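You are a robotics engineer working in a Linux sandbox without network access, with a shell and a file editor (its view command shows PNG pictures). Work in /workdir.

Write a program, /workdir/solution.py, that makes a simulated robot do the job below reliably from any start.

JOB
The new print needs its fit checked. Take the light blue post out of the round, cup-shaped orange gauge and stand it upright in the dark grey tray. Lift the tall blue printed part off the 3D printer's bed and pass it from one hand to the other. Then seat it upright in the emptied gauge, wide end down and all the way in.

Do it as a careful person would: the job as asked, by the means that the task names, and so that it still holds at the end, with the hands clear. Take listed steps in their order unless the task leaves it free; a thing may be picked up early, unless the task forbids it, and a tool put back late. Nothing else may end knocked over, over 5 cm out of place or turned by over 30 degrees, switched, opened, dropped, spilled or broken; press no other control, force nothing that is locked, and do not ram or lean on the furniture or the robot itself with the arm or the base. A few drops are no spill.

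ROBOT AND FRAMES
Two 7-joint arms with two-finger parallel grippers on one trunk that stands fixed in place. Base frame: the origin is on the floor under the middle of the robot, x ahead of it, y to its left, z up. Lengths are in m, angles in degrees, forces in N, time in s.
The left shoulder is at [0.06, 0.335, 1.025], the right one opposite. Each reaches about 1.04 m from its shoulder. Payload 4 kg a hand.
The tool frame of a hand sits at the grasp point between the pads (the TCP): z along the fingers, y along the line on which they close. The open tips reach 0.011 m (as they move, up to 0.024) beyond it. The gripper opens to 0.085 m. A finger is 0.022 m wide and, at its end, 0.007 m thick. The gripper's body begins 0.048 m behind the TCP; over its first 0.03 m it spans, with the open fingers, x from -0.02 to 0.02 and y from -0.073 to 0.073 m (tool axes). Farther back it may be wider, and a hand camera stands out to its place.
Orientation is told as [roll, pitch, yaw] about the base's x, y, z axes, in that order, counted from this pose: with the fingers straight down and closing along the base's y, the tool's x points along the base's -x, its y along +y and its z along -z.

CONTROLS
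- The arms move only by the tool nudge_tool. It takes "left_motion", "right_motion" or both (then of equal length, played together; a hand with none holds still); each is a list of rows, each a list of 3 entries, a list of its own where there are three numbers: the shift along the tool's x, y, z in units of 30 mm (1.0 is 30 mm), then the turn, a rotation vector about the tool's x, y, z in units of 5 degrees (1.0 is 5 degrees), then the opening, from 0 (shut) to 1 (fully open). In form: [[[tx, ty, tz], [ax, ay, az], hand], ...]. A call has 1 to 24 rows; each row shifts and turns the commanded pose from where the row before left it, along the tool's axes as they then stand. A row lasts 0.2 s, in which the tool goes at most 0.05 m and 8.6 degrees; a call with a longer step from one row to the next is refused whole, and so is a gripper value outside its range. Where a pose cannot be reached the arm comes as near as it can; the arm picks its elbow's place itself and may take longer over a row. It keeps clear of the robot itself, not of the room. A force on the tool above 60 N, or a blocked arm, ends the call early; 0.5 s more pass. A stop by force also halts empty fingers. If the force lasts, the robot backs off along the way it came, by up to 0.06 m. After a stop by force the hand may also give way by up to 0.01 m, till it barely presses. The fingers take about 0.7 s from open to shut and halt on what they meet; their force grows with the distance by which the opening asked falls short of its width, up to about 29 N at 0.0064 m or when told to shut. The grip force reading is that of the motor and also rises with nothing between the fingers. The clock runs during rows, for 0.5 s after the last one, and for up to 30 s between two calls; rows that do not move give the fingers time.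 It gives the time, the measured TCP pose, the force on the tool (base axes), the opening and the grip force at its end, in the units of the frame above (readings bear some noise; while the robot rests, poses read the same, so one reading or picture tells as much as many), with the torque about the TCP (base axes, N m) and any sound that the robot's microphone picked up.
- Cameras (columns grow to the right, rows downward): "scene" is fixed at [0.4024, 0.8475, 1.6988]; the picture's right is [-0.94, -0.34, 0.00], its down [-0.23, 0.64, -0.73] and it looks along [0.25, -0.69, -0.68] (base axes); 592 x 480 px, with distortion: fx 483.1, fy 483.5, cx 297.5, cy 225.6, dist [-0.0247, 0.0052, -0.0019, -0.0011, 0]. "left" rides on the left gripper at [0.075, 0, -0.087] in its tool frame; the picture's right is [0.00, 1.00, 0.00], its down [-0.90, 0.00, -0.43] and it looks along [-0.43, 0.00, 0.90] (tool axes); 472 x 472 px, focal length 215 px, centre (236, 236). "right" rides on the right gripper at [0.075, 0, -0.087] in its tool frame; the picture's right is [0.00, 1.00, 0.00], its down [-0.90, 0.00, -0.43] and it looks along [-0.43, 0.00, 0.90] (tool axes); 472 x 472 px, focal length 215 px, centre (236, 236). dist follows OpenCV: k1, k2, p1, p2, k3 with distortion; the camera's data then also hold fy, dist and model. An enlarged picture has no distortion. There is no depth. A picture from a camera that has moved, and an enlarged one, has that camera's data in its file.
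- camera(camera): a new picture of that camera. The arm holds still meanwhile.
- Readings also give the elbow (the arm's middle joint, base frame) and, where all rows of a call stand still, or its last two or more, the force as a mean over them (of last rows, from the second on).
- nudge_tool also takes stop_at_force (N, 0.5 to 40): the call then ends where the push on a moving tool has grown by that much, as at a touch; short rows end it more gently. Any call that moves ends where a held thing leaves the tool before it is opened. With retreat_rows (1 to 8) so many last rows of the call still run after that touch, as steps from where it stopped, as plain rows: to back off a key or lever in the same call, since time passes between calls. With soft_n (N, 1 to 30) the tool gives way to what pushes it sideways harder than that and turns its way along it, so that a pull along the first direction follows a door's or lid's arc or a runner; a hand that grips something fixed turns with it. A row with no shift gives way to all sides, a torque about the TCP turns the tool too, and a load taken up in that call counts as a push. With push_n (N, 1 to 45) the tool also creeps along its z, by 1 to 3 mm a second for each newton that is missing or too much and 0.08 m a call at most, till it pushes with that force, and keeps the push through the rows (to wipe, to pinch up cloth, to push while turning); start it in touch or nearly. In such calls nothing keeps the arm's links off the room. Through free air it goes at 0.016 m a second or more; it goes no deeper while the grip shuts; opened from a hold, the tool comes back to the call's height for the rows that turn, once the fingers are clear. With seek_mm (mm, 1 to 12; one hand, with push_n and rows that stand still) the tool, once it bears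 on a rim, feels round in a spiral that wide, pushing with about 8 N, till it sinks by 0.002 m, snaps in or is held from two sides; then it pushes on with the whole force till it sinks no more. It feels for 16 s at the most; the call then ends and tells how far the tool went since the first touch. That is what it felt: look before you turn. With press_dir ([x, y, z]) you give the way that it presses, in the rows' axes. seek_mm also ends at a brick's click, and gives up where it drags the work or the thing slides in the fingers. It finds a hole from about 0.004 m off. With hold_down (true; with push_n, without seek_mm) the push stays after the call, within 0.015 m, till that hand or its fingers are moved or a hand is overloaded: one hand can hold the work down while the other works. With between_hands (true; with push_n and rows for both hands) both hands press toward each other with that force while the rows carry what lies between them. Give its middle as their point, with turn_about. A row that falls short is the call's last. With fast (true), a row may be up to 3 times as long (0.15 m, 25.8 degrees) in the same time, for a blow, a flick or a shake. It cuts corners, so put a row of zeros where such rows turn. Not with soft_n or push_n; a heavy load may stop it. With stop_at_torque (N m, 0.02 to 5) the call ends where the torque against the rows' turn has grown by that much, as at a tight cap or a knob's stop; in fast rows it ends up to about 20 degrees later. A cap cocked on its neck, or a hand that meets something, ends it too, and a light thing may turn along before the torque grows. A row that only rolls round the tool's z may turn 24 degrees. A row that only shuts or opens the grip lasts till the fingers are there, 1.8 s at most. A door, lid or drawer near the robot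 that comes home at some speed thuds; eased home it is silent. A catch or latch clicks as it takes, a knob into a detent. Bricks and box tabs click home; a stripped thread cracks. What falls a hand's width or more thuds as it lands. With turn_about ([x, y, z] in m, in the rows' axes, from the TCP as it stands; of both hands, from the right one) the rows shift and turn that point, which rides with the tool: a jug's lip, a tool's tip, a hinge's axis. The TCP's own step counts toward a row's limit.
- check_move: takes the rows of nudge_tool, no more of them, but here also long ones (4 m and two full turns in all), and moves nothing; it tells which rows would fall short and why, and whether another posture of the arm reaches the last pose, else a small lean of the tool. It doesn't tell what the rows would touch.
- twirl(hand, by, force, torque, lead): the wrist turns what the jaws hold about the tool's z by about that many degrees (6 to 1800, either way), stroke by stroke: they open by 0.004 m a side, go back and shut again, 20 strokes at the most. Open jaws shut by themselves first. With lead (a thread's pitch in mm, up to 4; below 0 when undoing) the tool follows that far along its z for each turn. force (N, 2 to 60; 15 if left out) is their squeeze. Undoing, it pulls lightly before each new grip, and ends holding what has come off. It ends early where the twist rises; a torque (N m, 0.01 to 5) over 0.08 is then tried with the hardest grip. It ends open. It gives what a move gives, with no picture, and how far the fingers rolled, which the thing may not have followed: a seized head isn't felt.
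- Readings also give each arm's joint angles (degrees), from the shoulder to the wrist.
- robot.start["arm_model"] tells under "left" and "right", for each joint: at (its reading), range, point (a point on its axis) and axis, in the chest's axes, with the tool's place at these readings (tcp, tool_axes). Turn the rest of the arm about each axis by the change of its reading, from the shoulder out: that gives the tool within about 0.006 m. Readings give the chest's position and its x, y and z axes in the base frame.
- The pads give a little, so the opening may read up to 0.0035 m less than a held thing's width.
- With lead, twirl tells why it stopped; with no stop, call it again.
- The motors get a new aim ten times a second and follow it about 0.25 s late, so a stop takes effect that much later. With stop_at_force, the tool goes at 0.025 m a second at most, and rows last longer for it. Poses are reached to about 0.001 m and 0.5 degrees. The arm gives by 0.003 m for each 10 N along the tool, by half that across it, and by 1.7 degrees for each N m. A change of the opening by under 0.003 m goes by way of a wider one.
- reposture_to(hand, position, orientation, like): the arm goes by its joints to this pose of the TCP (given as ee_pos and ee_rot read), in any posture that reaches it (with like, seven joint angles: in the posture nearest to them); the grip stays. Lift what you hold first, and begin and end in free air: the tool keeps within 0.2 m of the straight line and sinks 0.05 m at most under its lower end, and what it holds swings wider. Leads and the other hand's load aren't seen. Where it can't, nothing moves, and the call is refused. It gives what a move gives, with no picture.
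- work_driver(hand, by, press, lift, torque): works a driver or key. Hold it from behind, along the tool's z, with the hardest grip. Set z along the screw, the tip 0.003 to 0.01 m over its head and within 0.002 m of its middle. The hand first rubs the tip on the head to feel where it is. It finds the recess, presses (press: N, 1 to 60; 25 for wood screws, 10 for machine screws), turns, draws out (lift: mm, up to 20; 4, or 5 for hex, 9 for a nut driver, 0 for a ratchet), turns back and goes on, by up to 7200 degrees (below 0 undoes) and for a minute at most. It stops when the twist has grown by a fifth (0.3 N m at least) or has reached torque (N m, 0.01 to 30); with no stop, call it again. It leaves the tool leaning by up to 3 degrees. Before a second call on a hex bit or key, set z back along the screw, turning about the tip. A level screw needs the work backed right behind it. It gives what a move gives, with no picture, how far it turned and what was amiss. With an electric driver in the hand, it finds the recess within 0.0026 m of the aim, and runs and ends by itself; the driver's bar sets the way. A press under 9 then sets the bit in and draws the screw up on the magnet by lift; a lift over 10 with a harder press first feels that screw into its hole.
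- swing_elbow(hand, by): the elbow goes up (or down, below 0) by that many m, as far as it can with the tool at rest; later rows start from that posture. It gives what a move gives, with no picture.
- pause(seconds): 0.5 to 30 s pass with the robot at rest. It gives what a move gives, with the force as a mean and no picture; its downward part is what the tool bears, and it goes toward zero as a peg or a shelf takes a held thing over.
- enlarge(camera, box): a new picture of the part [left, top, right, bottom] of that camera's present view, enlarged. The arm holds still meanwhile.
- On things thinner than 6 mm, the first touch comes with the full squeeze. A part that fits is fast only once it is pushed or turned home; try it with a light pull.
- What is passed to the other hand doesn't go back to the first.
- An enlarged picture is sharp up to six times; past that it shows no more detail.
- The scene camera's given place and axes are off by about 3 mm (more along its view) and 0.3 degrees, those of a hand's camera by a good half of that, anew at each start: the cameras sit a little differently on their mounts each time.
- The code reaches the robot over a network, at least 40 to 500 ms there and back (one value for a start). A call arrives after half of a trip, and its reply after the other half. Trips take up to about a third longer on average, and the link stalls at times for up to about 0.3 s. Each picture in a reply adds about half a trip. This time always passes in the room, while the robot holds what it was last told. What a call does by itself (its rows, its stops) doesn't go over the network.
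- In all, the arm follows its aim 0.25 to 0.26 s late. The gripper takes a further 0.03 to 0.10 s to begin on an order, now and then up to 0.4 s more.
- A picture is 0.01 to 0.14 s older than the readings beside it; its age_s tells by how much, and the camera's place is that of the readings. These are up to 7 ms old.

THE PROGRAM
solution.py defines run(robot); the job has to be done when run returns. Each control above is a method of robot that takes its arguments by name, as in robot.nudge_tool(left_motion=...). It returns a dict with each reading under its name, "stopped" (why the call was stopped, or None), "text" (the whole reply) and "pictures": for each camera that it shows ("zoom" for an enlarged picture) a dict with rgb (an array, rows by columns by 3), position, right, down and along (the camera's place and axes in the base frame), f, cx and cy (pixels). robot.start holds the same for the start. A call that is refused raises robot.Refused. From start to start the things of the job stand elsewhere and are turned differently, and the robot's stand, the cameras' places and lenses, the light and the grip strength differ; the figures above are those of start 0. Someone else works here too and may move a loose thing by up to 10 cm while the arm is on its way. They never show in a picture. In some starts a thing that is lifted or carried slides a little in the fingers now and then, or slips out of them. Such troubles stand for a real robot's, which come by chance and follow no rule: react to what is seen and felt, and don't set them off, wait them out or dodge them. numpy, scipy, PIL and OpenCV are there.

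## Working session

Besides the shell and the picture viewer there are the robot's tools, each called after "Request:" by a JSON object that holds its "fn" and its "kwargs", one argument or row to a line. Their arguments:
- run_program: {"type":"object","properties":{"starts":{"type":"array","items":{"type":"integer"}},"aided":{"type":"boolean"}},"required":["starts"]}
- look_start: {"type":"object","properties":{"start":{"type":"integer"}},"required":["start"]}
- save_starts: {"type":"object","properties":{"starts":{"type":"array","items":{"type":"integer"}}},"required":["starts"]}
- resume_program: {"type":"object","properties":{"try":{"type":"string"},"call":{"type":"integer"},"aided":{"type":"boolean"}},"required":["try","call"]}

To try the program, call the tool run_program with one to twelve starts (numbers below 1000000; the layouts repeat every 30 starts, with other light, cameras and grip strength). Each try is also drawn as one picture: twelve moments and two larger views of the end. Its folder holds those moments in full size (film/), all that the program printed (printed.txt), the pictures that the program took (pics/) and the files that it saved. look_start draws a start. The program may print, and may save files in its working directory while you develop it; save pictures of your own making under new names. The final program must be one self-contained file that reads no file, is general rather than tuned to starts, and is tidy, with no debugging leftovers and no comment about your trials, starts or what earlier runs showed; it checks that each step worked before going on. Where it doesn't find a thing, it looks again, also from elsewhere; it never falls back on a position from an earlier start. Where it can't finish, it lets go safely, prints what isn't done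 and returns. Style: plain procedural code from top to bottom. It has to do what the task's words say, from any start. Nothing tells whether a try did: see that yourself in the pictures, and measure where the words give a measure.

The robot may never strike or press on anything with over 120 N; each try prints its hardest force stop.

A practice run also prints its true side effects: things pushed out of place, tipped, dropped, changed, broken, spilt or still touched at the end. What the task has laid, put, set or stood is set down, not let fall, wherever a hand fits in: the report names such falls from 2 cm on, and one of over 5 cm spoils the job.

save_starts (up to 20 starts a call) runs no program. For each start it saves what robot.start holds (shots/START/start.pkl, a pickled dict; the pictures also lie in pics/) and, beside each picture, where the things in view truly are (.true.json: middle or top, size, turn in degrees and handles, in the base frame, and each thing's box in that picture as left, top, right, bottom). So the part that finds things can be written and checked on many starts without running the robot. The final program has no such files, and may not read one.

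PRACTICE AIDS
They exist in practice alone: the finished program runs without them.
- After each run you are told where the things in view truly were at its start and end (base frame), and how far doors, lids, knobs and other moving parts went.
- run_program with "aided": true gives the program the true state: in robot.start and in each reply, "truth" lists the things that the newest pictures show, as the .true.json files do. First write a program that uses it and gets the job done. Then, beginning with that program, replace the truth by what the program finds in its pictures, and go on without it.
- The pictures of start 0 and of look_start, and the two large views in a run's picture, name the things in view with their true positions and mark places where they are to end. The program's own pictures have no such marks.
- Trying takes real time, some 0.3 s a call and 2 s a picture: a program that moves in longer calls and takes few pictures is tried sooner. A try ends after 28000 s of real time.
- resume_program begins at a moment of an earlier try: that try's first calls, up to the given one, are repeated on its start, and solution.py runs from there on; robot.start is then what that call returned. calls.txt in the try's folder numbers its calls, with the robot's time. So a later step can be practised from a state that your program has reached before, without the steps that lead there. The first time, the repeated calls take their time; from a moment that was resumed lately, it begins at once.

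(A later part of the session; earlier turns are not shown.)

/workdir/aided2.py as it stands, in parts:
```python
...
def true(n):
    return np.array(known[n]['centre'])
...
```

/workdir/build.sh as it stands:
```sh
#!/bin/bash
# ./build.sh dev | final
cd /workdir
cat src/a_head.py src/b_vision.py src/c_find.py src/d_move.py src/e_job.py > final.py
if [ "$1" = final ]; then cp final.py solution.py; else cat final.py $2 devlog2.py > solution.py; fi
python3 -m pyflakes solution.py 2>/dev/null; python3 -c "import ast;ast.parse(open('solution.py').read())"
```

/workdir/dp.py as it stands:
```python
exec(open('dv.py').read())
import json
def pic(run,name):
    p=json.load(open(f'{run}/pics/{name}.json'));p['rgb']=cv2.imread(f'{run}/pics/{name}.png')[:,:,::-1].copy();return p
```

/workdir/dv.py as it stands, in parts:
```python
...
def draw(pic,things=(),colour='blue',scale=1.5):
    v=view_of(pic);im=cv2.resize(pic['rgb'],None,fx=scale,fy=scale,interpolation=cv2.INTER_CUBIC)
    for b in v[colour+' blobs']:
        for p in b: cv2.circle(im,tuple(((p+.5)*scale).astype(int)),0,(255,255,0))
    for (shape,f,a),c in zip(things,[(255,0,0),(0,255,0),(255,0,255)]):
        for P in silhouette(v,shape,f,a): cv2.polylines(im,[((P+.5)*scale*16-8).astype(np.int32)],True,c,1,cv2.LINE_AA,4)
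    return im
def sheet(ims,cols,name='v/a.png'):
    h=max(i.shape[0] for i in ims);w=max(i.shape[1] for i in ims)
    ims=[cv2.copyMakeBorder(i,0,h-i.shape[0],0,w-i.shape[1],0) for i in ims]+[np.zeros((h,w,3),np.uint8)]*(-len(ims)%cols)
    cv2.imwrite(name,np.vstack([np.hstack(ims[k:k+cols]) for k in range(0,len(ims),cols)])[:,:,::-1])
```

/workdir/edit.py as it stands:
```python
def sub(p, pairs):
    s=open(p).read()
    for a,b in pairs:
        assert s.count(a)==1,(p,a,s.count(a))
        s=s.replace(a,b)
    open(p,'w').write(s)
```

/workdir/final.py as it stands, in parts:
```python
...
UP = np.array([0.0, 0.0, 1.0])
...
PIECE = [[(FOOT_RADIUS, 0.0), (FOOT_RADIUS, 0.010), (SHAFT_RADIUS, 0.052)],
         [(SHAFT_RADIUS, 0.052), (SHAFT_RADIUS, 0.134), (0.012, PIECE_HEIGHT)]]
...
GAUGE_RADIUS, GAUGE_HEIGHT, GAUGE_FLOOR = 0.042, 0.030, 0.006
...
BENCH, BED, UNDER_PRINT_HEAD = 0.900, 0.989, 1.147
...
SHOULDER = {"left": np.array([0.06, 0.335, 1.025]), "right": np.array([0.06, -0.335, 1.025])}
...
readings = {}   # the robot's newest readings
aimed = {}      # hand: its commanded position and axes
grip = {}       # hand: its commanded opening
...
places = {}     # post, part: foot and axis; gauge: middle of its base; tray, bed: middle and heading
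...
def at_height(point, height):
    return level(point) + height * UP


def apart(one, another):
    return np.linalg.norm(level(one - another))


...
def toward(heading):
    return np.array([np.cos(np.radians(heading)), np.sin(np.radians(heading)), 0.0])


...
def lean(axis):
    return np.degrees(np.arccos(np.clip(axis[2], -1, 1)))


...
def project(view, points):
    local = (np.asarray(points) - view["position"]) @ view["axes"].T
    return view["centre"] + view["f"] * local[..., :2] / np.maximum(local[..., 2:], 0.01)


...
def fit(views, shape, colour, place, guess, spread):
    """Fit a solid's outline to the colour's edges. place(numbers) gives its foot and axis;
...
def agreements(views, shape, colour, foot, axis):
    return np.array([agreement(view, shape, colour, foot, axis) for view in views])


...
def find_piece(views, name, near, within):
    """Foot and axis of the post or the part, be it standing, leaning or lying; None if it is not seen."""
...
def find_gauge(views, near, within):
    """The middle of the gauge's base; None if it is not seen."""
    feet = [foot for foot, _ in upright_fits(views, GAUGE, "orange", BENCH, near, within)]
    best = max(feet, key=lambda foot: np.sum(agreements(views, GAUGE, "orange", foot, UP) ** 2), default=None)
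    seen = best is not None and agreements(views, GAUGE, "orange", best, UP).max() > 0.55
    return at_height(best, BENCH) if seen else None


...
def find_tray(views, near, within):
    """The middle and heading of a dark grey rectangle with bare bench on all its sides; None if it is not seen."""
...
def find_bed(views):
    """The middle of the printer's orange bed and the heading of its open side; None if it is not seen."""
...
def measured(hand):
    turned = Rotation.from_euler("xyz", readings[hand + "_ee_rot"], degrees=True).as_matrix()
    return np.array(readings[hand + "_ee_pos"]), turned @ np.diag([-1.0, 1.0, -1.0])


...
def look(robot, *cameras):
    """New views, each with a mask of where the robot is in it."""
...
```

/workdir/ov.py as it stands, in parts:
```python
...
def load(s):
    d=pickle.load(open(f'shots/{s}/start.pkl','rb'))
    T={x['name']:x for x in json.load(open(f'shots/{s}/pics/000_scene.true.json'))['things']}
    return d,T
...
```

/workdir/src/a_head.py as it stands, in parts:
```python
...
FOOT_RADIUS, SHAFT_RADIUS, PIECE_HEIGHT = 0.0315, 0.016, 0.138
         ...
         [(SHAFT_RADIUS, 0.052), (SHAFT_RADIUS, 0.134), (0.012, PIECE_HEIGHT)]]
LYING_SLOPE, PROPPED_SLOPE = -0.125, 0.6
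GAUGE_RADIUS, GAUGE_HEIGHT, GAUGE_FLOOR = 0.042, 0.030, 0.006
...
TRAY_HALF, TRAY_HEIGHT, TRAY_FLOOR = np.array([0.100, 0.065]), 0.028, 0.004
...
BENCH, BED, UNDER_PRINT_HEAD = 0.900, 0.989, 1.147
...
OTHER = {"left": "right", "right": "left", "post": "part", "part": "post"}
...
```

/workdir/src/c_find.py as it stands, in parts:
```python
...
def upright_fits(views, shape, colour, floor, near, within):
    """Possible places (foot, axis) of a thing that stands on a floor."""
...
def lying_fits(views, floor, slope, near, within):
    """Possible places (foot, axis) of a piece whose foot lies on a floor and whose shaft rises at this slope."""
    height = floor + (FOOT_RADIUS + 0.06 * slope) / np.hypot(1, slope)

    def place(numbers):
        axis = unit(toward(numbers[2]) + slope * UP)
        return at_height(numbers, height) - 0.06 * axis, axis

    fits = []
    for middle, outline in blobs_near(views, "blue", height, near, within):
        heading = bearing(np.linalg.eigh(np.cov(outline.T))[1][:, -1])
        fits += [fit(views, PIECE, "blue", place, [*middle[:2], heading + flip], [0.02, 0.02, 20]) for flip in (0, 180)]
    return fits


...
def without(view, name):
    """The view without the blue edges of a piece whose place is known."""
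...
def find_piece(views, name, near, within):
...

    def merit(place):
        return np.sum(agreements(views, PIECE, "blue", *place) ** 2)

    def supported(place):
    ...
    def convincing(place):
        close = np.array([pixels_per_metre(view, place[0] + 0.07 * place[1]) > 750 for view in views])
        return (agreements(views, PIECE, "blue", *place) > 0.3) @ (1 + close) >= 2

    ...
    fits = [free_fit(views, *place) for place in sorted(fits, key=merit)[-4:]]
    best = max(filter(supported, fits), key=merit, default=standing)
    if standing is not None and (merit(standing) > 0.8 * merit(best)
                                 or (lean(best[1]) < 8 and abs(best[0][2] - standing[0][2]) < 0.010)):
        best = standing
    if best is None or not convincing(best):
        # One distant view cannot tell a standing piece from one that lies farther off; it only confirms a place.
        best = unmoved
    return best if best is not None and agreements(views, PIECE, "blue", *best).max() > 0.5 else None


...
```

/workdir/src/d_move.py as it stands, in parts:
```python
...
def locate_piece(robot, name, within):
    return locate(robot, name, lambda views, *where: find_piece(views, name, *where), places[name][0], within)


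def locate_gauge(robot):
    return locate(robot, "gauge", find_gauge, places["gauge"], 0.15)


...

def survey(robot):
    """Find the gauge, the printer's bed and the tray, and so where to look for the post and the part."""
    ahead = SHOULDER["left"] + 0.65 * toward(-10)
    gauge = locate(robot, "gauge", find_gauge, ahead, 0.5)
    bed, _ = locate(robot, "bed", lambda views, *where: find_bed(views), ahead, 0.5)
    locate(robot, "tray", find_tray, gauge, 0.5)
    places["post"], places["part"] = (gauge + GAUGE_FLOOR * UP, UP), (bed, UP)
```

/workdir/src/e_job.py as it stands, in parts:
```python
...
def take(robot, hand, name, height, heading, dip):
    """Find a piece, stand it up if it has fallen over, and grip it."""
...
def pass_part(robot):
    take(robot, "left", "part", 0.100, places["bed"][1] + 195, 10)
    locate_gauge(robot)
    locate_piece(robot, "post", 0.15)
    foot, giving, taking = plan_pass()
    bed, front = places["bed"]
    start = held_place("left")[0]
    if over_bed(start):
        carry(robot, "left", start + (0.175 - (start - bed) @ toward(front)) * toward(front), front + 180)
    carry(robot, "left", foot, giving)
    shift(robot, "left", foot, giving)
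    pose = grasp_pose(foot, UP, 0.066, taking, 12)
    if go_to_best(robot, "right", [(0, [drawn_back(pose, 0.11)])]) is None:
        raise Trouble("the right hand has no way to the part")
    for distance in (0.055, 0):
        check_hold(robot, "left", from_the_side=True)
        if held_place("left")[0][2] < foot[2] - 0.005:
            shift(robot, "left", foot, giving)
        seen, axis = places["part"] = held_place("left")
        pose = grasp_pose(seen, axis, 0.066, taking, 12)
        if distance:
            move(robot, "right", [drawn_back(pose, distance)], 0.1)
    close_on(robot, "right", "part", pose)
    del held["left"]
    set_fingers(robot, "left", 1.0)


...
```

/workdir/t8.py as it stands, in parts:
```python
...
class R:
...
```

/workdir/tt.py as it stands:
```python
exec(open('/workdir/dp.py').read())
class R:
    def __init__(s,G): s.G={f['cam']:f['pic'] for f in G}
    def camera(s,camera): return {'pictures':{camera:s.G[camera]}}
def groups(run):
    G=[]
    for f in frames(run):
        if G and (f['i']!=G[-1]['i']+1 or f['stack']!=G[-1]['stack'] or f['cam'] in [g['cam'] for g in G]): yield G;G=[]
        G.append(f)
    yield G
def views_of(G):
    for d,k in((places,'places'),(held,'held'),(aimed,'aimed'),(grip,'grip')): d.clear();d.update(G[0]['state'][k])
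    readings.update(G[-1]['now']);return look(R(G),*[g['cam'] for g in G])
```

Request:
{"fn": "save_starts", "kwargs": {
  "starts": [322,323,324,325,326,327,328,329,330,332,333,334,335,336,337,338,339,340,341,342]
}}

```text
shots/322: start.pkl, pics/000_scene.true.json, pics/000_right.true.json, pics/000_left.true.json
shots/323: start.pkl, pics/000_scene.true.json, pics/000_right.true.json, pics/000_left.true.json
shots/324: start.pkl, pics/000_scene.true.json, pics/000_right.true.json, pics/000_left.true.json
shots/325: start.pkl, pics/000_scene.true.json, pics/000_right.true.json, pics/000_left.true.json
shots/326: start.pkl, pics/000_scene.true.json, pics/000_right.true.json, pics/000_left.true.json
shots/327: start.pkl, pics/000_scene.true.json, pics/000_right.true.json, pics/000_left.true.json
shots/328: start.pkl, pics/000_scene.true.json, pics/000_right.true.json, pics/000_left.true.json
shots/329: start.pkl, pics/000_scene.true.json, pics/000_right.true.json, pics/000_left.true.json
shots/330: start.pkl, pics/000_scene.true.json, pics/000_right.true.json, pics/000_left.true.json
shots/332: start.pkl, pics/000_scene.true.json, pics/000_right.true.json, pics/000_left.true.json
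shots/333: start.pkl, pics/000_scene.true.json, pics/000_right.true.json, pics/000_left.true.json
shots/334: start.pkl, pics/000_scene.true.json, pics/000_right.true.json, pics/000_left.true.json
shots/335: start.pkl, pics/000_scene.true.json, pics/000_right.true.json, pics/000_left.true.json
shots/336: start.pkl, pics/000_scene.true.json, pics/000_right.true.json, pics/000_left.true.json
shots/337: start.pkl, pics/000_scene.true.json, pics/000_right.true.json, pics/000_left.true.json
shots/338: start.pkl, pics/000_scene.true.json, pics/000_right.true.json, pics/000_left.true.json
shots/339: start.pkl, pics/000_scene.true.json, pics/000_right.true.json, pics/000_left.true.json
shots/340: start.pkl, pics/000_scene.true.json, pics/000_right.true.json, pics/000_left.true.json
shots/341: start.pkl, pics/000_scene.true.json, pics/000_right.true.json, pics/000_left.true.json
shots/342: start.pkl, pics/000_scene.true.json, pics/000_right.true.json, pics/000_left.true.json
```

```bash
cd /workdir && cat > t10.py <<'EOF'
import os
os.environ['OMP_NUM_THREADS']=os.environ['OPENBLAS_NUM_THREADS']='1'
exec(open('t8.py').read().split('def one')[0])
import glob,json
def one(s):
    d,T=load(s);places.clear();readings.update(d)
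    for f in glob.glob(f'shots/{s}/pics/*.true.json'): T.update({x['name']:x for x in json.load(open(f))['things']})
    for hand in SHOULDER: aimed[hand],grip[hand]=measured(hand),1.0
    vs=look(R(d),'scene','left','right');notes=[]
    def e(x,n,label,lim):
        if x is None: notes.append(label+' none')
        elif n in T and apart(x,np.array(T[n]['centre']))>lim: notes.append(f"{label} off {1000*apart(x,np.array(T[n]['centre'])):.0f}")
    g=places['gauge']=find_gauge(vs,SHOULDER["left"] + 0.65 * toward(-10),.5);e(g,'orange flange gauge','gauge',.012)
    if g is not None:
        b=find_bed(vs);e(b and b[0],'blue printed part','bed',.025)
        places['bed']=b or (at_height(np.array(T['blue printed part']['centre']),BED),135)
        t=find_tray(vs,g,.5);e(t and t[0],'finished parts tray','tray',.018)
        places["post"], places["part"] = (g + GAUGE_FLOOR * UP, UP), (places['bed'][0], UP)
        for n,N in(('post','light blue printed post'),('part','blue printed part')):
            p=find_piece(vs,n,places[n][0],.3);e(p and p[0],N,n,.018)
            if p and lean(p[1])>1: notes.append(f'{n} lean {lean(p[1]):.0f}')
    c=vs[0]['position']
    return s,c.round(2).tolist(),notes
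if __name__=='__main__':
    from multiprocessing import Pool
    S=[int(x) for x in os.listdir('shots') if int(x)>=300]
    for s,c,n in Pool(2).imap(one,sorted(S)):
        if c[0]<.35 or [x for x in n if x!='bed none']: print(s,s%30,c,n)
EOF
time python3 t10.py
```

```text
304 4 [0.93, 0.8, 1.68] ['bed none', 'tray off 19']
309 9 [0.85, 0.99, 2.15] ['bed off 30']
310 10 [-0.0, 0.65, 2.08] []
314 14 [0.71, 0.94, 1.79] ['bed none', 'tray off 19']
321 21 [0.15, 0.5, 1.86] []
322 22 [1.0, 0.71, 1.72] ['post lean 1']
324 24 [0.16, 0.65, 1.64] []
331 1 [1.25, 0.58, 1.56] ['bed none', 'part none']
333 3 [0.87, -0.73, 2.05] ['bed none', 'part none']
451 1 [0.03, 0.73, 2.08] []
481 1 [0.18, 0.59, 1.78] []
691 1 [-0.07, 0.63, 2.07] []
811 1 [0.08, 0.45, 1.79] []
real	1m25.208s
user	2m46.556s
sys	0m0.445s
```

Request:
{"fn": "run_program", "kwargs": {
  "starts": [211,310,321,324,331,333,451,691,811,309],
  "aided": true
}}

```text
start 211: the program ran to its end; ended at 179 s after 165 calls; force stops 0; side effects: none; picture: runs/029_start211/film.png
truly, at the start (base frame, m): light blue printed post middle [0.638, 0.285, 0.975], turned 45.0 degrees; finished parts tray middle [0.565, 0.422, 0.914], turned 42.0 degrees; blue printed part middle [0.917, 0.021, 1.058], turned 45.0 degrees; orange flange gauge middle [0.639, 0.285, 0.915], turned 45.0 degrees; near touch panel middle [0.294, 0.579, 0.919], turned 49.0 degrees; laptop middle [0.598, -0.26, 0.91], turned 45.0 degrees; rubber stamp middle [0.3, -0.378, 0.939], turned 45.0 degrees
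truly, at the end (base frame, m): light blue printed post middle [0.556, 0.42, 0.973], turned 69.0 degrees; finished parts tray middle [0.565, 0.422, 0.914], turned 42.0 degrees; blue printed part middle [0.634, 0.289, 0.975], turned 13.0 degrees; orange flange gauge middle [0.634, 0.288, 0.915], turned 45.0 degrees; laptop middle [0.598, -0.26, 0.91], turned 45.0 degrees; rubber stamp middle [0.3, -0.378, 0.939], turned 45.0 degrees; near touch panel middle [0.294, 0.579, 0.919], turned 49.0 degrees
truly, parts that move: print bed slides from 0 (shut) to 170 (open) mm: 0 at the start, 0 to 0 on the way, 0 at the end; gantry cable chain slides from 0 (shut) to 85 (open) mm: 0 at the start, 0 to 0.1 on the way, 0.1 at the end; bed cable chain slides from 0 (shut) to 85 (open) mm: 0 at the start, 0 to 0 on the way, 0 at the end; left airtight box clip turns from 0 (shut) to 95 (open) degrees: 0 at the start, 0 to 0 on the way, 0 at the end; print head slides from 0 (shut) to 110 (open) mm: 0 at the start, 0 to 0 on the way, 0 at the end; printer gantry slides from 0 (shut) to 168 (open) mm: 0 at the start, 0 to 0.1 on the way, 0.1 at the end; head cable chain slides from 0 (shut) to 55 (open) mm: 0 at the start, 0 to 0 on the way, 0 at the end
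[165] The post stands in the tray and the part is seated in the gauge.

start 310: the program ran to its end; ended at 418 s after 385 calls; force stops 0; side effects: none; picture: runs/029_start310/film.png
truly, at the start (base frame, m): light blue printed post middle [0.64, 0.286, 0.975], turned 45.0 degrees; finished parts tray middle [0.738, 0.45, 0.914], turned 54.0 degrees; blue printed part middle [0.917, 0.021, 1.058], turned 45.0 degrees; orange flange gauge middle [0.64, 0.286, 0.915], turned 45.0 degrees; near touch panel middle [0.294, 0.579, 0.919], turned 49.0 degrees; laptop middle [0.598, -0.26, 0.91], turned 45.0 degrees
truly, at the end (base frame, m): light blue printed post middle [0.733, 0.447, 0.973], turned 81.0 degrees; finished parts tray middle [0.738, 0.45, 0.914], turned 54.0 degrees; blue printed part middle [0.637, 0.294, 0.975], turned 15.0 degrees; orange flange gauge middle [0.637, 0.294, 0.915], turned 46.0 degrees; laptop middle [0.598, -0.26, 0.91], turned 45.0 degrees; rubber stamp middle [0.3, -0.378, 0.939], turned 45.0 degrees; near touch panel middle [0.294, 0.579, 0.919], turned 49.0 degrees
truly, parts that move: print bed slides from 0 (shut) to 170 (open) mm: 0 at the start, 0 to 0 on the way, 0 at the end; bed cable chain slides from 0 (shut) to 85 (open) mm: 0 at the start, 0 to 0 on the way, 0 at the end; gantry cable chain slides from 0 (shut) to 85 (open) mm: 0 at the start, 0 to 0.1 on the way, 0.1 at the end; left airtight box clip turns from 0 (shut) to 95 (open) degrees: 0 at the start, 0 to 0 on the way, 0 at the end; print head slides from 0 (shut) to 110 (open) mm: 0 at the start, 0 to 0 on the way, 0 at the end; printer gantry slides from 0 (shut) to 168 (open) mm: 0 at the start, 0 to 0.1 on the way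, 0.1 at the end; head cable chain slides from 0 (shut) to 55 (open) mm: 0 at the start, 0 to 0 on the way, 0 at the end
[213] Trying to make sure that both pieces are in place: the part is not where it was seen
[273] Trying to make sure that both pieces are in place: the part is not where it was seen
[333] Trying to make sure that both pieces are in place: the part is not where it was seen
[385] The post stands in the tray and the part is seated in the gauge.

start 321: the program ran to its end; ended at 157 s after 167 calls; force stops 0; side effects: none; picture: runs/029_start321/film.png
truly, at the start (base frame, m): light blue printed post middle [0.686, 0.262, 0.975], turned 45.0 degrees; finished parts tray middle [0.781, 0.497, 0.914], turned -68.0 degrees; blue printed part middle [0.988, 0.021, 1.058], turned 45.0 degrees; orange flange gauge middle [0.687, 0.262, 0.915], turned 45.0 degrees; rubber stamp middle [0.371, -0.378, 0.939], turned 45.0 degrees; near touch panel middle [0.365, 0.579, 0.919], turned 49.0 degrees
truly, at the end (base frame, m): light blue printed post middle [0.773, 0.497, 0.973], turned 73.0 degrees; finished parts tray middle [0.781, 0.497, 0.914], turned -68.0 degrees; blue printed part middle [0.681, 0.266, 0.975], turned 9.0 degrees; orange flange gauge middle [0.681, 0.266, 0.915], turned 44.0 degrees; laptop middle [0.668, -0.26, 0.91], turned 45.0 degrees; rubber stamp middle [0.371, -0.378, 0.939], turned 45.0 degrees; near touch panel middle [0.365, 0.579, 0.919], turned 49.0 degrees
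truly, parts that move: print bed slides from 0 (shut) to 170 (open) mm: 0 at the start, 0 to 0 on the way, 0 at the end; bed cable chain slides from 0 (shut) to 85 (open) mm: 0 at the start, 0 to 0 on the way, 0 at the end; gantry cable chain slides from 0 (shut) to 85 (open) mm: 0 at the start, 0 to 0.1 on the way, 0.1 at the end; left airtight box clip turns from 0 (shut) to 95 (open) degrees: 0 at the start, 0 to 0 on the way, 0 at the end; near touch panel stop button slides from 0 (shut) to 5 (open) mm: -0 at the start, -0 to -0 on the way, -0 at the end; print head slides from 0 (shut) to 110 (open) mm: 0 at the start, 0 to 0 on the way, 0 at the end; printer gantry slides from 0 (shut) to 168 (open) mm: 0 at the start, 0 to 0.1 on the way, 0.1 at the end; head cable chain slides from 0 (shut) to 55 (open) mm: 0 at the start, 0 to 0 on the way, 0 at the end
[167] The post stands in the tray and the part is seated in the gauge.

start 324: the program ran to its end; ended at 136 s after 161 calls; force stops 0; side effects: none; picture: runs/029_start324/film.png
truly, at the start (base frame, m): light blue printed post middle [0.729, 0.261, 0.975], turned 45.0 degrees; finished parts tray middle [0.887, 0.343, 0.914], turned 62.0 degrees; blue printed part middle [0.952, -0.015, 1.058], turned 45.0 degrees; orange flange gauge middle [0.729, 0.261, 0.915], turned 45.0 degrees; near touch panel middle [0.329, 0.544, 0.919], turned 49.0 degrees; rubber stamp middle [0.336, -0.414, 0.939], turned 45.0 degrees; laptop middle [0.633, -0.296, 0.91], turned 45.0 degrees
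truly, at the end (base frame, m): light blue printed post middle [0.878, 0.347, 0.973], turned 61.0 degrees; finished parts tray middle [0.887, 0.343, 0.914], turned 62.0 degrees; blue printed part middle [0.727, 0.266, 0.975], turned 8.0 degrees; orange flange gauge middle [0.727, 0.266, 0.915], turned 45.0 degrees; laptop middle [0.633, -0.296, 0.91], turned 45.0 degrees; near touch panel middle [0.329, 0.544, 0.919], turned 49.0 degrees; rubber stamp middle [0.336, -0.414, 0.939], turned 45.0 degrees
truly, parts that move: print bed slides from 0 (shut) to 170 (open) mm: 0 at the start, 0 to 0 on the way, 0 at the end; gantry cable chain slides from 0 (shut) to 85 (open) mm: 0 at the start, 0 to 0 on the way, 0 at the end; left airtight box clip turns from 0 (shut) to 95 (open) degrees: 0 at the start, 0 to 0 on the way, 0 at the end; print head slides from 0 (shut) to 110 (open) mm: 0 at the start, 0 to 0 on the way, 0 at the end; bed cable chain slides from 0 (shut) to 85 (open) mm: 0 at the start, 0 to 0 on the way, 0 at the end; printer gantry slides from 0 (shut) to 168 (open) mm: 0 at the start, 0 to 0.1 on the way, 0.1 at the end; head cable chain slides from 0 (shut) to 55 (open) mm: 0 at the start, 0 to 0 on the way, 0 at the end
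[161] The post stands in the tray and the part is seated in the gauge.

start 331: the program ran to its end; ended at 226 s after 170 calls; force stops 0; side effects: none; picture: runs/029_start331/film.png
truly, at the start (base frame, m): light blue printed post middle [0.638, 0.285, 0.975], turned 45.0 degrees; finished parts tray middle [0.565, 0.422, 0.914], turned 42.0 degrees; blue printed part middle [0.917, 0.021, 1.058], turned 45.0 degrees; orange flange gauge middle [0.639, 0.285, 0.915], turned 45.0 degrees; near touch panel middle [0.294, 0.579, 0.919], turned 49.0 degrees
truly, at the end (base frame, m): light blue printed post middle [0.558, 0.429, 0.973], turned 72.0 degrees; finished parts tray middle [0.565, 0.422, 0.914], turned 42.0 degrees; blue printed part middle [0.628, 0.293, 0.975], turned 13.0 degrees; orange flange gauge middle [0.628, 0.292, 0.915], turned 45.0 degrees; laptop middle [0.598, -0.26, 0.91], turned 45.0 degrees; rubber stamp middle [0.3, -0.378, 0.939], turned 45.0 degrees; near touch panel middle [0.294, 0.579, 0.919], turned 49.0 degrees
truly, parts that move: print bed slides from 0 (shut) to 170 (open) mm: 0 at the start, 0 to 0 on the way, 0 at the end; gantry cable chain slides from 0 (shut) to 85 (open) mm: 0 at the start, 0 to 0.1 on the way, 0.1 at the end; bed cable chain slides from 0 (shut) to 85 (open) mm: 0 at the start, 0 to 0 on the way, 0 at the end; left airtight box clip turns from 0 (shut) to 95 (open) degrees: 0 at the start, 0 to 0 on the way, 0 at the end; print head slides from 0 (shut) to 110 (open) mm: 0 at the start, 0 to 0 on the way, 0 at the end; printer gantry slides from 0 (shut) to 168 (open) mm: 0 at the start, 0 to 0.2 on the way, 0.2 at the end; head cable chain slides from 0 (shut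) to 55 (open) mm: 0 at the start, 0 to 0 on the way, 0 at the end
[170] The post stands in the tray and the part is seated in the gauge.

start 333: the program ran to its end; ended at 149 s after 171 calls; force stops 0; side effects: none; picture: runs/029_start333/film.png
truly, at the start (base frame, m): light blue printed post middle [0.569, 0.216, 0.975], turned 45.0 degrees; finished parts tray middle [0.645, 0.478, 0.914], turned -27.0 degrees; blue printed part middle [0.917, 0.021, 1.058], turned 45.0 degrees; orange flange gauge middle [0.569, 0.216, 0.915], turned 45.0 degrees; laptop middle [0.598, -0.26, 0.91], turned 45.0 degrees; rubber stamp middle [0.3, -0.378, 0.939], turned 45.0 degrees; near touch panel middle [0.294, 0.579, 0.919], turned 49.0 degrees
truly, at the end (base frame, m): light blue printed post middle [0.644, 0.475, 0.973], turned 75.0 degrees; finished parts tray middle [0.645, 0.478, 0.914], turned -27.0 degrees; blue printed part middle [0.562, 0.222, 0.975], turned 16.0 degrees; orange flange gauge middle [0.562, 0.222, 0.915], turned 45.0 degrees; laptop middle [0.598, -0.26, 0.91], turned 45.0 degrees; rubber stamp middle [0.3, -0.378, 0.939], turned 45.0 degrees; near touch panel middle [0.294, 0.579, 0.919], turned 49.0 degrees
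truly, parts that move: print bed slides from 0 (shut) to 170 (open) mm: 0 at the start, 0 to 0 on the way, 0 at the end; left airtight box clip turns from 0 (shut) to 95 (open) degrees: 0 at the start, 0 to 0 on the way, 0 at the end; near touch panel stop button slides from 0 (shut) to 5 (open) mm: -0 at the start, -0 to -0 on the way, -0 at the end; right airtight box clip turns from 0 (shut) to 95 (open) degrees: 0 at the start, 0 to 0 on the way, 0 at the end; far touch panel stop button slides from 0 (shut) to 5 (open) mm: -0 at the start, -0 to -0 on the way, -0 at the end; gantry cable chain slides from 0 (shut) to 85 (open) mm: 0 at the start, 0 to 0 on the way, 0 at the end; print head slides from 0 (shut) to 110 (open) mm: 0 at the start, 0 to 0 on the way, 0 at the end; printer gantry slides from 0 (shut) to 168 (open) mm: 0 at the start, 0 to 0.1 on the way, 0.1 at the end
[171] The post stands in the tray and the part is seated in the gauge.

start 451: the program ran to its end; ended at 209 s after 169 calls; force stops 0; side effects: none; picture: runs/029_start451/film.png
truly, at the start (base frame, m): light blue printed post middle [0.638, 0.285, 0.975], turned 45.0 degrees; finished parts tray middle [0.565, 0.422, 0.914], turned 42.0 degrees; blue printed part middle [0.917, 0.021, 1.058], turned 45.0 degrees; orange flange gauge middle [0.639, 0.285, 0.915], turned 45.0 degrees; rubber stamp middle [0.3, -0.378, 0.939], turned 45.0 degrees; laptop middle [0.598, -0.26, 0.91], turned 45.0 degrees; near touch panel middle [0.294, 0.579, 0.919], turned 49.0 degrees
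truly, at the end (base frame, m): light blue printed post middle [0.555, 0.427, 0.973], turned 70.0 degrees; finished parts tray middle [0.565, 0.422, 0.914], turned 42.0 degrees; blue printed part middle [0.635, 0.29, 0.975], turned 13.0 degrees; orange flange gauge middle [0.636, 0.29, 0.915], turned 45.0 degrees; laptop middle [0.598, -0.26, 0.91], turned 45.0 degrees; rubber stamp middle [0.3, -0.378, 0.939], turned 45.0 degrees; near touch panel middle [0.294, 0.579, 0.919], turned 49.0 degrees
truly, parts that move: print bed slides from 0 (shut) to 170 (open) mm: 0 at the start, 0 to 0 on the way, 0 at the end; gantry cable chain slides from 0 (shut) to 85 (open) mm: 0 at the start, 0 to 0.1 on the way, 0.1 at the end; bed cable chain slides from 0 (shut) to 85 (open) mm: 0 at the start, 0 to 0 on the way, 0 at the end; left airtight box clip turns from 0 (shut) to 95 (open) degrees: 0 at the start, 0 to 0 on the way, 0 at the end; print head slides from 0 (shut) to 110 (open) mm: 0 at the start, 0 to 0 on the way, 0 at the end; printer gantry slides from 0 (shut) to 168 (open) mm: 0 at the start, 0 to 0.1 on the way, 0.1 at the end; head cable chain slides from 0 (shut) to 55 (open) mm: 0 at the start, 0 to 0 on the way, 0 at the end
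[169] The post stands in the tray and the part is seated in the gauge.

start 691: the program ran to its end; ended at 140 s after 167 calls; force stops 0; side effects: none; picture: runs/029_start691/film.png
truly, at the start (base frame, m): light blue printed post middle [0.638, 0.285, 0.975], turned 45.0 degrees; finished parts tray middle [0.565, 0.422, 0.914], turned 42.0 degrees; blue printed part middle [0.917, 0.021, 1.058], turned 45.0 degrees; orange flange gauge middle [0.639, 0.285, 0.915], turned 45.0 degrees; near touch panel middle [0.294, 0.579, 0.919], turned 49.0 degrees; rubber stamp middle [0.3, -0.378, 0.939], turned 45.0 degrees; laptop middle [0.598, -0.26, 0.91], turned 45.0 degrees
truly, at the end (base frame, m): light blue printed post middle [0.556, 0.421, 0.973], turned 70.0 degrees; finished parts tray middle [0.565, 0.422, 0.914], turned 42.0 degrees; blue printed part middle [0.633, 0.294, 0.975], turned 13.0 degrees; orange flange gauge middle [0.633, 0.294, 0.915], turned 46.0 degrees; laptop middle [0.598, -0.26, 0.91], turned 45.0 degrees; rubber stamp middle [0.3, -0.378, 0.939], turned 45.0 degrees; near touch panel middle [0.294, 0.579, 0.919], turned 49.0 degrees
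truly, parts that move: print bed slides from 0 (shut) to 170 (open) mm: 0 at the start, 0 to 0 on the way, 0 at the end; gantry cable chain slides from 0 (shut) to 85 (open) mm: 0 at the start, 0 to 0 on the way, 0 at the end; bed cable chain slides from 0 (shut) to 85 (open) mm: 0 at the start, 0 to 0 on the way, 0 at the end; left airtight box clip turns from 0 (shut) to 95 (open) degrees: 0 at the start, 0 to 0 on the way, 0 at the end; print head slides from 0 (shut) to 110 (open) mm: 0 at the start, 0 to 0 on the way, 0 at the end; printer gantry slides from 0 (shut) to 168 (open) mm: 0 at the start, 0 to 0.1 on the way, 0.1 at the end; head cable chain slides from 0 (shut) to 55 (open) mm: 0 at the start, 0 to 0 on the way, 0 at the end
[167] The post stands in the tray and the part is seated in the gauge.

start 811: the program ran to its end; ended at 261 s after 253 calls; force stops 0; side effects: none; picture: runs/029_start811/film.png
truly, at the start (base frame, m): light blue printed post middle [0.638, 0.285, 0.975], turned 45.0 degrees; finished parts tray middle [0.565, 0.422, 0.914], turned 42.0 degrees; blue printed part middle [0.917, 0.021, 1.058], turned 45.0 degrees; orange flange gauge middle [0.639, 0.285, 0.915], turned 45.0 degrees; laptop middle [0.598, -0.26, 0.91], turned 45.0 degrees; rubber stamp middle [0.3, -0.378, 0.939], turned 45.0 degrees
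truly, at the end (base frame, m): light blue printed post middle [0.556, 0.419, 0.973], turned 69.0 degrees; finished parts tray middle [0.565, 0.422, 0.914], turned 42.0 degrees; blue printed part middle [0.734, 0.197, 0.969], turned 28.0 degrees; orange flange gauge middle [0.637, 0.283, 0.915], turned 45.0 degrees; laptop middle [0.598, -0.26, 0.91], turned 45.0 degrees; rubber stamp middle [0.3, -0.378, 0.939], turned 45.0 degrees; near touch panel middle [0.294, 0.579, 0.919], turned 49.0 degrees
truly, parts that move: print bed slides from 0 (shut) to 170 (open) mm: 0 at the start, 0 to 0 on the way, 0 at the end; gantry cable chain slides from 0 (shut) to 85 (open) mm: 0 at the start, 0 to 0.1 on the way, 0.1 at the end; bed cable chain slides from 0 (shut) to 85 (open) mm: 0 at the start, 0 to 0 on the way, 0 at the end; left airtight box clip turns from 0 (shut) to 95 (open) degrees: 0 at the start, 0 to 0 on the way, 0 at the end; print head slides from 0 (shut) to 110 (open) mm: 0 at the start, 0 to 0 on the way, 0 at the end; printer gantry slides from 0 (shut) to 168 (open) mm: 0 at the start, 0 to 0.1 on the way, 0.1 at the end; head cable chain slides from 0 (shut) to 55 (open) mm: 0 at the start, 0 to 0 on the way, 0 at the end
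[96] Trying to pass the part from hand to hand: the part slipped out of the left hand
[140] Trying to pass the part from hand to hand: the post is nowhere to be seen
[146] While clearing the hands: the part has slid to the tips of the left fingers
[147] While clearing the hands: the part slipped out of the left hand
[190] Trying to pass the part from hand to hand: the post is nowhere to be seen
[242] Trying to pass the part from hand to hand: the post is nowhere to be seen
[253] Not done: pass the part from hand to hand; seat the part in the gauge; make sure that both pieces are in place

start 309: the program ran to its end; ended at 162 s after 193 calls; force stops 0; side effects: none; picture: runs/029_start309/film.png
truly, at the start (base frame, m): light blue printed post middle [0.631, 0.277, 0.975], turned 45.0 degrees; finished parts tray middle [0.852, 0.491, 0.914], turned -85.0 degrees; blue printed part middle [0.952, 0.056, 1.058], turned 45.0 degrees; orange flange gauge middle [0.631, 0.277, 0.915], turned 45.0 degrees; laptop middle [0.633, -0.225, 0.91], turned 45.0 degrees; rubber stamp middle [0.336, -0.343, 0.939], turned 45.0 degrees; near touch panel middle [0.329, 0.615, 0.919], turned 49.0 degrees
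truly, at the end (base frame, m): light blue printed post middle [0.841, 0.496, 0.973], turned 72.0 degrees; finished parts tray middle [0.852, 0.491, 0.914], turned -85.0 degrees; blue printed part middle [0.626, 0.28, 0.975], turned 2.0 degrees; orange flange gauge middle [0.626, 0.28, 0.915], turned 44.0 degrees; laptop middle [0.633, -0.225, 0.91], turned 45.0 degrees; rubber stamp middle [0.336, -0.343, 0.939], turned 45.0 degrees; job card middle [0.445, -0.431, 0.901], turned 135.0 degrees
truly, parts that move: print bed slides from 0 (shut) to 170 (open) mm: 0 at the start, 0 to 0.5 on the way, 0.5 at the end; gantry cable chain slides from 0 (shut) to 85 (open) mm: 0 at the start, 0 to 0 on the way, 0 at the end; left airtight box clip turns from 0 (shut) to 95 (open) degrees: 0 at the start, 0 to 0 on the way, 0 at the end; bed cable chain slides from 0 (shut) to 85 (open) mm: 0 at the start, 0 to 0.3 on the way, 0.3 at the end; print head slides from 0 (shut) to 110 (open) mm: 0 at the start, 0 to 0 on the way, 0 at the end; printer gantry slides from 0 (shut) to 168 (open) mm: 0 at the start, 0 to 0.1 on the way, 0.1 at the end; head cable chain slides from 0 (shut) to 55 (open) mm: 0 at the start, 0 to 0 on the way, 0 at the end; near touch panel stop button slides from 0 (shut) to 5 (open) mm: -0 at the start, -0 to -0 on the way, -0 at the end
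[91] Trying to pass the part from hand to hand: the part slipped out of the left hand
[193] The post stands in the tray and the part is seated in the gauge.
```

```bash
cd /workdir && python3 summ.py runs/029_* | cut -c1-140 | grep -v '"'; python3 - <<'EOF'
exec(open('/workdir/tt.py').read())
ims=[]
def show(run,i,name,z):
    for G in groups(run):
        if G[0]['i']==i:
            V=views_of(G);p=find_piece(V,name,places[name][0],.2);t=at_height(np.array(G[0]['T'][name]['centre']),z)
            print(run,i,G[0]['stack'][:3],p and ((1000*(p[0]-t)).round(),round(lean(p[1]))),p and agreements(V,PIECE,'blue',*p).round(2),agreements(V,PIECE,'blue',t,UP).round(2),'known',(1000*(places[name][0]-t)).round())
            for g,v in zip(G,V):
                im=draw(g['pic'],[(PIECE,*(p or places[name])),(PIECE,t,UP)],scale=2);u,w=np.clip(project(v,t+.06*UP)*2,0,900).astype(int)
                ims.append(cv2.copyMakeBorder(im,200,400,200,400,0)[w:w+400,u+50:u+350])
for run,f in(('runs/029_start811',lambda G:G[0]['stack'][:2]==['pass_part','locate_piece']),('runs/029_start310',lambda G:G[0]['stack'][:3]==['check_the_end','part_is_seated','locate_piece'] or (G[0]['stack'][-2]=='pick_up' and 'check_the_end' in G[0]['stack']))):
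    I=[G[0]['i'] for G in groups(run) if f(G)];print(I)
    if '811' in run:
        for i in I[1:3]: show(run,i,'post',.904)
    else:
        for i in I[:4]: show(run,i,'part',.906)
sheet(ims[:12],6)
EOF
```

```text
029_start211 t=171 pics=97 F=3 qmargin=8 ins=1 post[-8  5] gauge moved 6 OK
029_start309 t=157 pics=110 F=3 qmargin=17 ins=1 post[ -6 -11] gauge moved 6 OK
      31 post slid 20 l tilt0
      91 thud
      91 pass_part>carry>shift part [0.841 0.175 1.087]->[0.85  0.175 0.976] tilt34
      92 clear_hands>let_go>move part [0.85  0.175 0.976]->[0.81  0.208 0.969] tilt0
029_start310 t=418 pics=238 F=4 qmargin=17 ins=1 post[-5  2] gauge moved 9 OK
      31 post slid 20 l tilt4
029_start321 t=150 pics=97 F=4 qmargin=17 ins=1 post[-3 -7] gauge moved 7 OK
029_start324 t=131 pics=94 F=5 qmargin=17 ins=1 post[-1 10] gauge moved 5 OK
029_start331 t=214 pics=99 F=4 qmargin=9 ins=1 post[-1 10] gauge moved 13 OK
      37 post slid 6 l tilt0
029_start333 t=143 pics=99 F=5 qmargin=17 ins=1 post[ 0 -3] gauge moved 9 OK
      31 post slid 21 l tilt1
029_start451 t=199 pics=99 F=4 qmargin=8 ins=1 post[-4 10] gauge moved 6 OK
029_start691 t=136 pics=98 F=4 qmargin=8 ins=1 post[-7  5] gauge moved 11 OK
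029_start811 t=261 pics=138 F=7 qmargin=8 ins=0 post[-9  4] gauge moved 3 FAIL
      96 pass_part>shift>move part [0.708 0.216 1.018]->[0.707 0.216 0.969] tilt0
      145 part slid 47 l tilt1
[69, 117, 122, 127, 133, 138, 168, 173, 178, 183, 188, 219, 224, 229, 235, 240]
runs/029_start811 117 ['pass_part', 'locate_piece', 'locate'] None None [0.   0.   0.31] known [-0.  2.  0.]
runs/029_start811 122 ['pass_part', 'locate_piece', 'locate'] None None [0.   0.   0.14] known [-0.  2.  0.]
[162, 174, 181, 188, 195, 202, 209, 222, 234, 241, 248, 255, 262, 269, 282, 294, 301, 308, 315, 322, 329, 351, 353, 378]
runs/029_start310 162 ['check_the_end', 'part_is_seated', 'locate_piece'] (array([ 7., -0., 16.]), 9) [0.65 0.34 0.75] [0.24 0.34 0.71] known [-1.  0.  0.]
runs/029_start310 174 ['check_the_end', 'seat_part', 'take'] (array([21., 19.,  0.]), 11) [0.64] [0.59] known [ 7. -0. 16.]
runs/029_start310 181 ['check_the_end', 'seat_part', 'take'] None None [0.42] known [ 0.  1. -1.]
runs/029_start310 188 ['check_the_end', 'seat_part', 'take'] (array([13., 15.,  8.]), 16) [0.6] [0.44] known [-0.  1. -1.]
```

View /workdir/v/a.png

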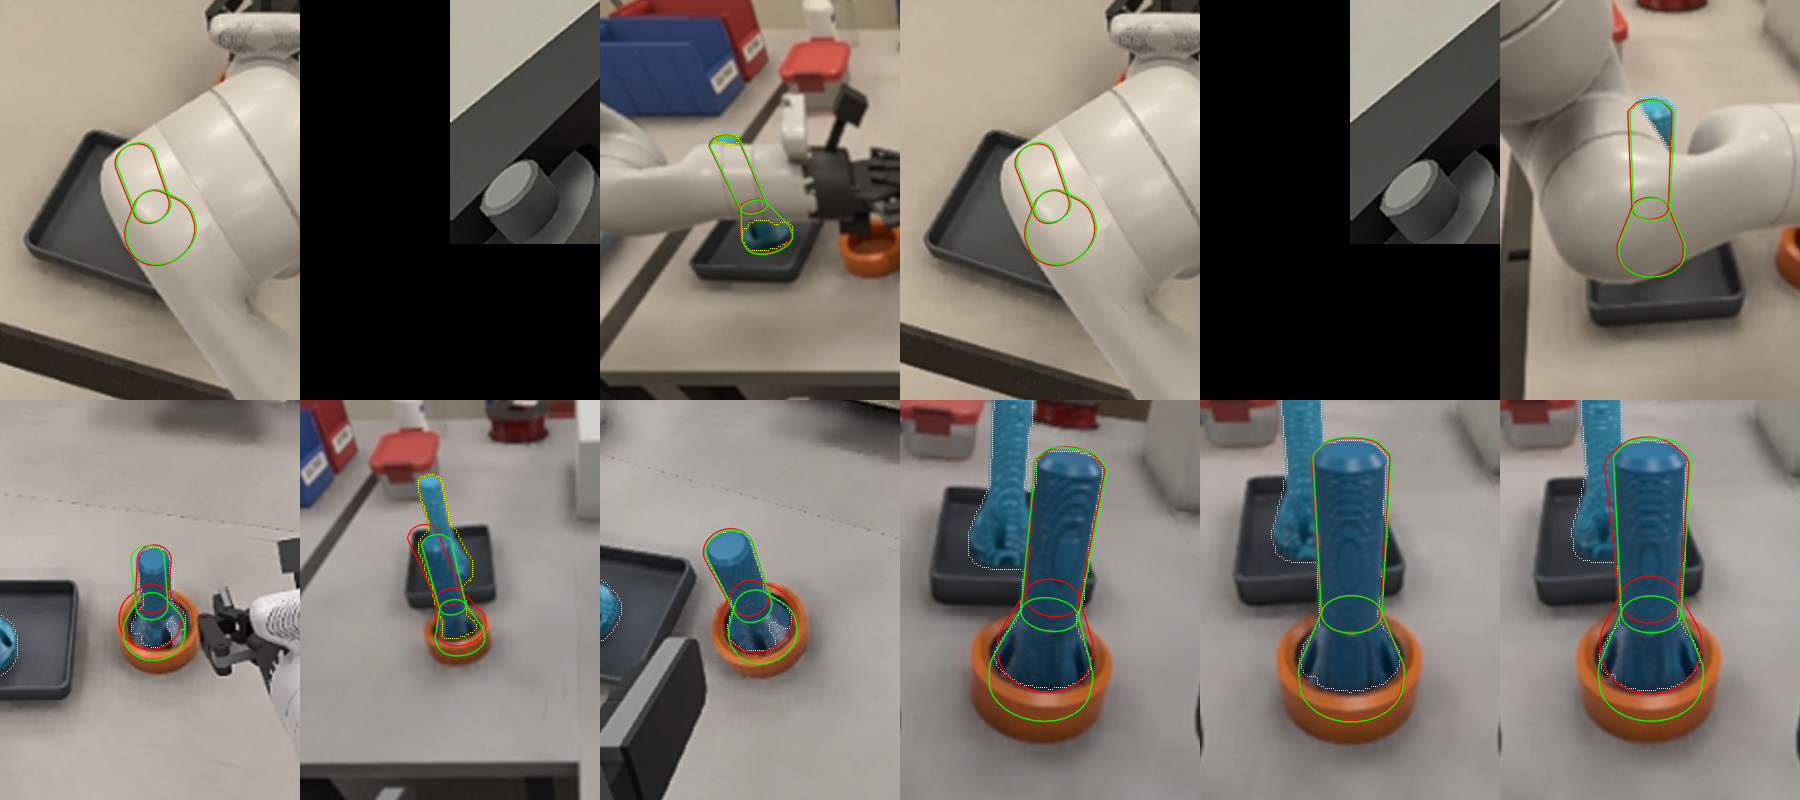

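```bash
cd /workdir && cp src/c_find.py /tmp/c_old.py && python3 - <<'EOF'
from edit import sub
sub('src/a_head.py',[('''LYING_SLOPE, PROPPED''','''SUNK_PIECE = [[(0.030, 0.022), (SHAFT_RADIUS, 0.052)], PIECE[1]]   # what shows of a piece that sits in the gauge
LYING_SLOPE, PROPPED''')])
sub('src/c_find.py',[
('''    def merit(place):
        return np.sum(agreements(views, PIECE, "blue", *place) ** 2)
''','''    def shown(place):
        sunk = apart(place[0], places["gauge"]) < 0.025 and place[0][2] < BENCH + 0.012
        return agreements(views, SUNK_PIECE if sunk else PIECE, "blue", *place)

    def merit(place):
        return np.sum(shown(place) ** 2)
'''),
('''(agreements(views, PIECE, "blue", *place) > 0.3) @''','''(shown(place) > 0.3) @'''),
('''    fits = []
    for floor in (BENCH + TRAY_FLOOR, BED):''','''    fits = []
    if apart(places["gauge"], near) < within:
        fits += upright_fits(views, SUNK_PIECE, "blue", BENCH + GAUGE_FLOOR, places["gauge"], 0.025)
    for floor in (BENCH + TRAY_FLOOR, BED):'''),
('''agreements(views, PIECE, "blue", *best).max() > 0.5''','''shown(best).max() > 0.5''')])
sub('src/d_move.py',[('''def survey(robot):''','''def glance(robot):
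    """Note where the gauge and the post are now, as far as the arms leave them in view."""
    views = look(robot, "scene", "left", "right")
    for name, place in (("gauge", find_gauge(views, places["gauge"], 0.15)),
                        ("post", find_piece(views, "post", places["post"][0], 0.15))):
        if place is not None:
            places[name] = place


def survey(robot):''')])
sub('src/e_job.py',[('''    take(robot, "left", "part", 0.100, places["bed"][1] + 195, 10)
    locate_gauge(robot)
    locate_piece(robot, "post", 0.15)
''','''    glance(robot)
    take(robot, "left", "part", 0.100, places["bed"][1] + 195, 10)
    glance(robot)
''')])
EOF
./build.sh dev; cat > ts.py <<'EOF'
import os
os.environ['OMP_NUM_THREADS']=os.environ['OPENBLAS_NUM_THREADS']='1'
exec(open('/workdir/tt.py').read())
def one(run):
    out=[];n=0
    for G in groups(run):
        st=G[0]['stack'];T=G[0]['T']
        if 'locate_piece' not in st and st[-2]!='pick_up' or G[0]['state']['held'] or len(T)<4: continue
        g=np.array(T['gauge']['centre'])
        for m in('post','part'):
            t=np.array(T[m]['centre'])
            if apart(t,g)<.004 and abs(t[2]-.975)<.002 and (len(G)==3 or apart(np.array(G[0]['now'][G[0]['cam']+'_ee_pos']),t)<.14):
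                n+=1
                if n>12: continue
                V=[without(v,OTHER[m]) for v in views_of(G)];t=at_height(t,.906);row=[]
                for shape in [PIECE]+[[[(r,h),(SHAFT_RADIUS,.052)],PIECE[1]] for r,h in C]:
                    p=fit(V,shape,'blue',lambda x:(x,UP),at_height(places['gauge'],.906),[.02,.02,.0005])
                    row.append((1000*apart(p[0],t),agreements(V,shape,'blue',*p).max()))
                out.append((m,len(G),row))
    return out
C=[(.030,.022),(.028,.020),(.030,.018),(.032,.022),(.0285,.024),(.030,.026)]
from multiprocessing import Pool
R=sum(Pool(2).map(one,sorted(glob.glob('runs/029_*')+glob.glob('runs/025_*')),1),[])
for m in('post','part'):
    for n in(1,3):
        A=np.array([r[2] for r in R if r[:2]==(m,n)]);print(m,n,len(A),'err50',np.median(A[...,0],0).round(1),'errmax',A[...,0].max(0).round(1),'agr50',np.median(A[...,1],0).round(2),'min',A[...,1].min(0).round(2))
EOF
time python3 ts.py
```

```text
post 1 44 err50 [2.6 1.7 1.7 1.9 2.4 2.  1.5] errmax [6.  4.1 4.3 5.2 5.7 4.7 4. ] agr50 [0.79 0.98 0.99 0.99 0.8  0.99 0.91] min [0.74 0.92 0.82 0.93 0.73 0.84 0.83]
post 3 22 err50 [2.3 1.9 1.8 2.  2.2 1.9 1.8] errmax [7.8 7.6 7.6 8.  8.8 6.2 5.9] agr50 [0.74 0.98 0.99 0.96 0.81 1.   0.95] min [0.66 0.85 0.91 0.79 0.69 0.93 0.89]
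part 1 5 err50 [20.9  2.   1.2  4.9  4.7  2.6  2.4] errmax [23.9  4.   3.4  7.3  6.5  3.1  2.7] agr50 [0.55 0.75 0.79 0.78 0.68 0.75 0.68] min [0.5  0.72 0.77 0.7  0.6  0.66 0.62]
part 3 65 err50 [2.  1.8 1.8 2.  2.  1.9 1.8] errmax [12.9  7.5  7.7  6.5  7.9  6.1  6.5] agr50 [0.71 0.85 0.92 0.8  0.67 0.93 0.85] min [0.58 0.67 0.78 0.7  0.56 0.74 0.63]
real	0m14.425s
user	0m26.724s
sys	0m1.115s
```

```bash
cd /workdir && sed -i 's/^SUNK_PIECE = \[\[(0.030, 0.022)/SUNK_PIECE = [[(0.0285, 0.022)/' src/a_head.py && ./build.sh dev && grep -n '.\{121,\}' src/*.py; (python3 replay.py new runs/029_start310 runs/029_start309 runs/016_* > /tmp/replay.txt 2>&1 &)
```

```text
(no output)
```

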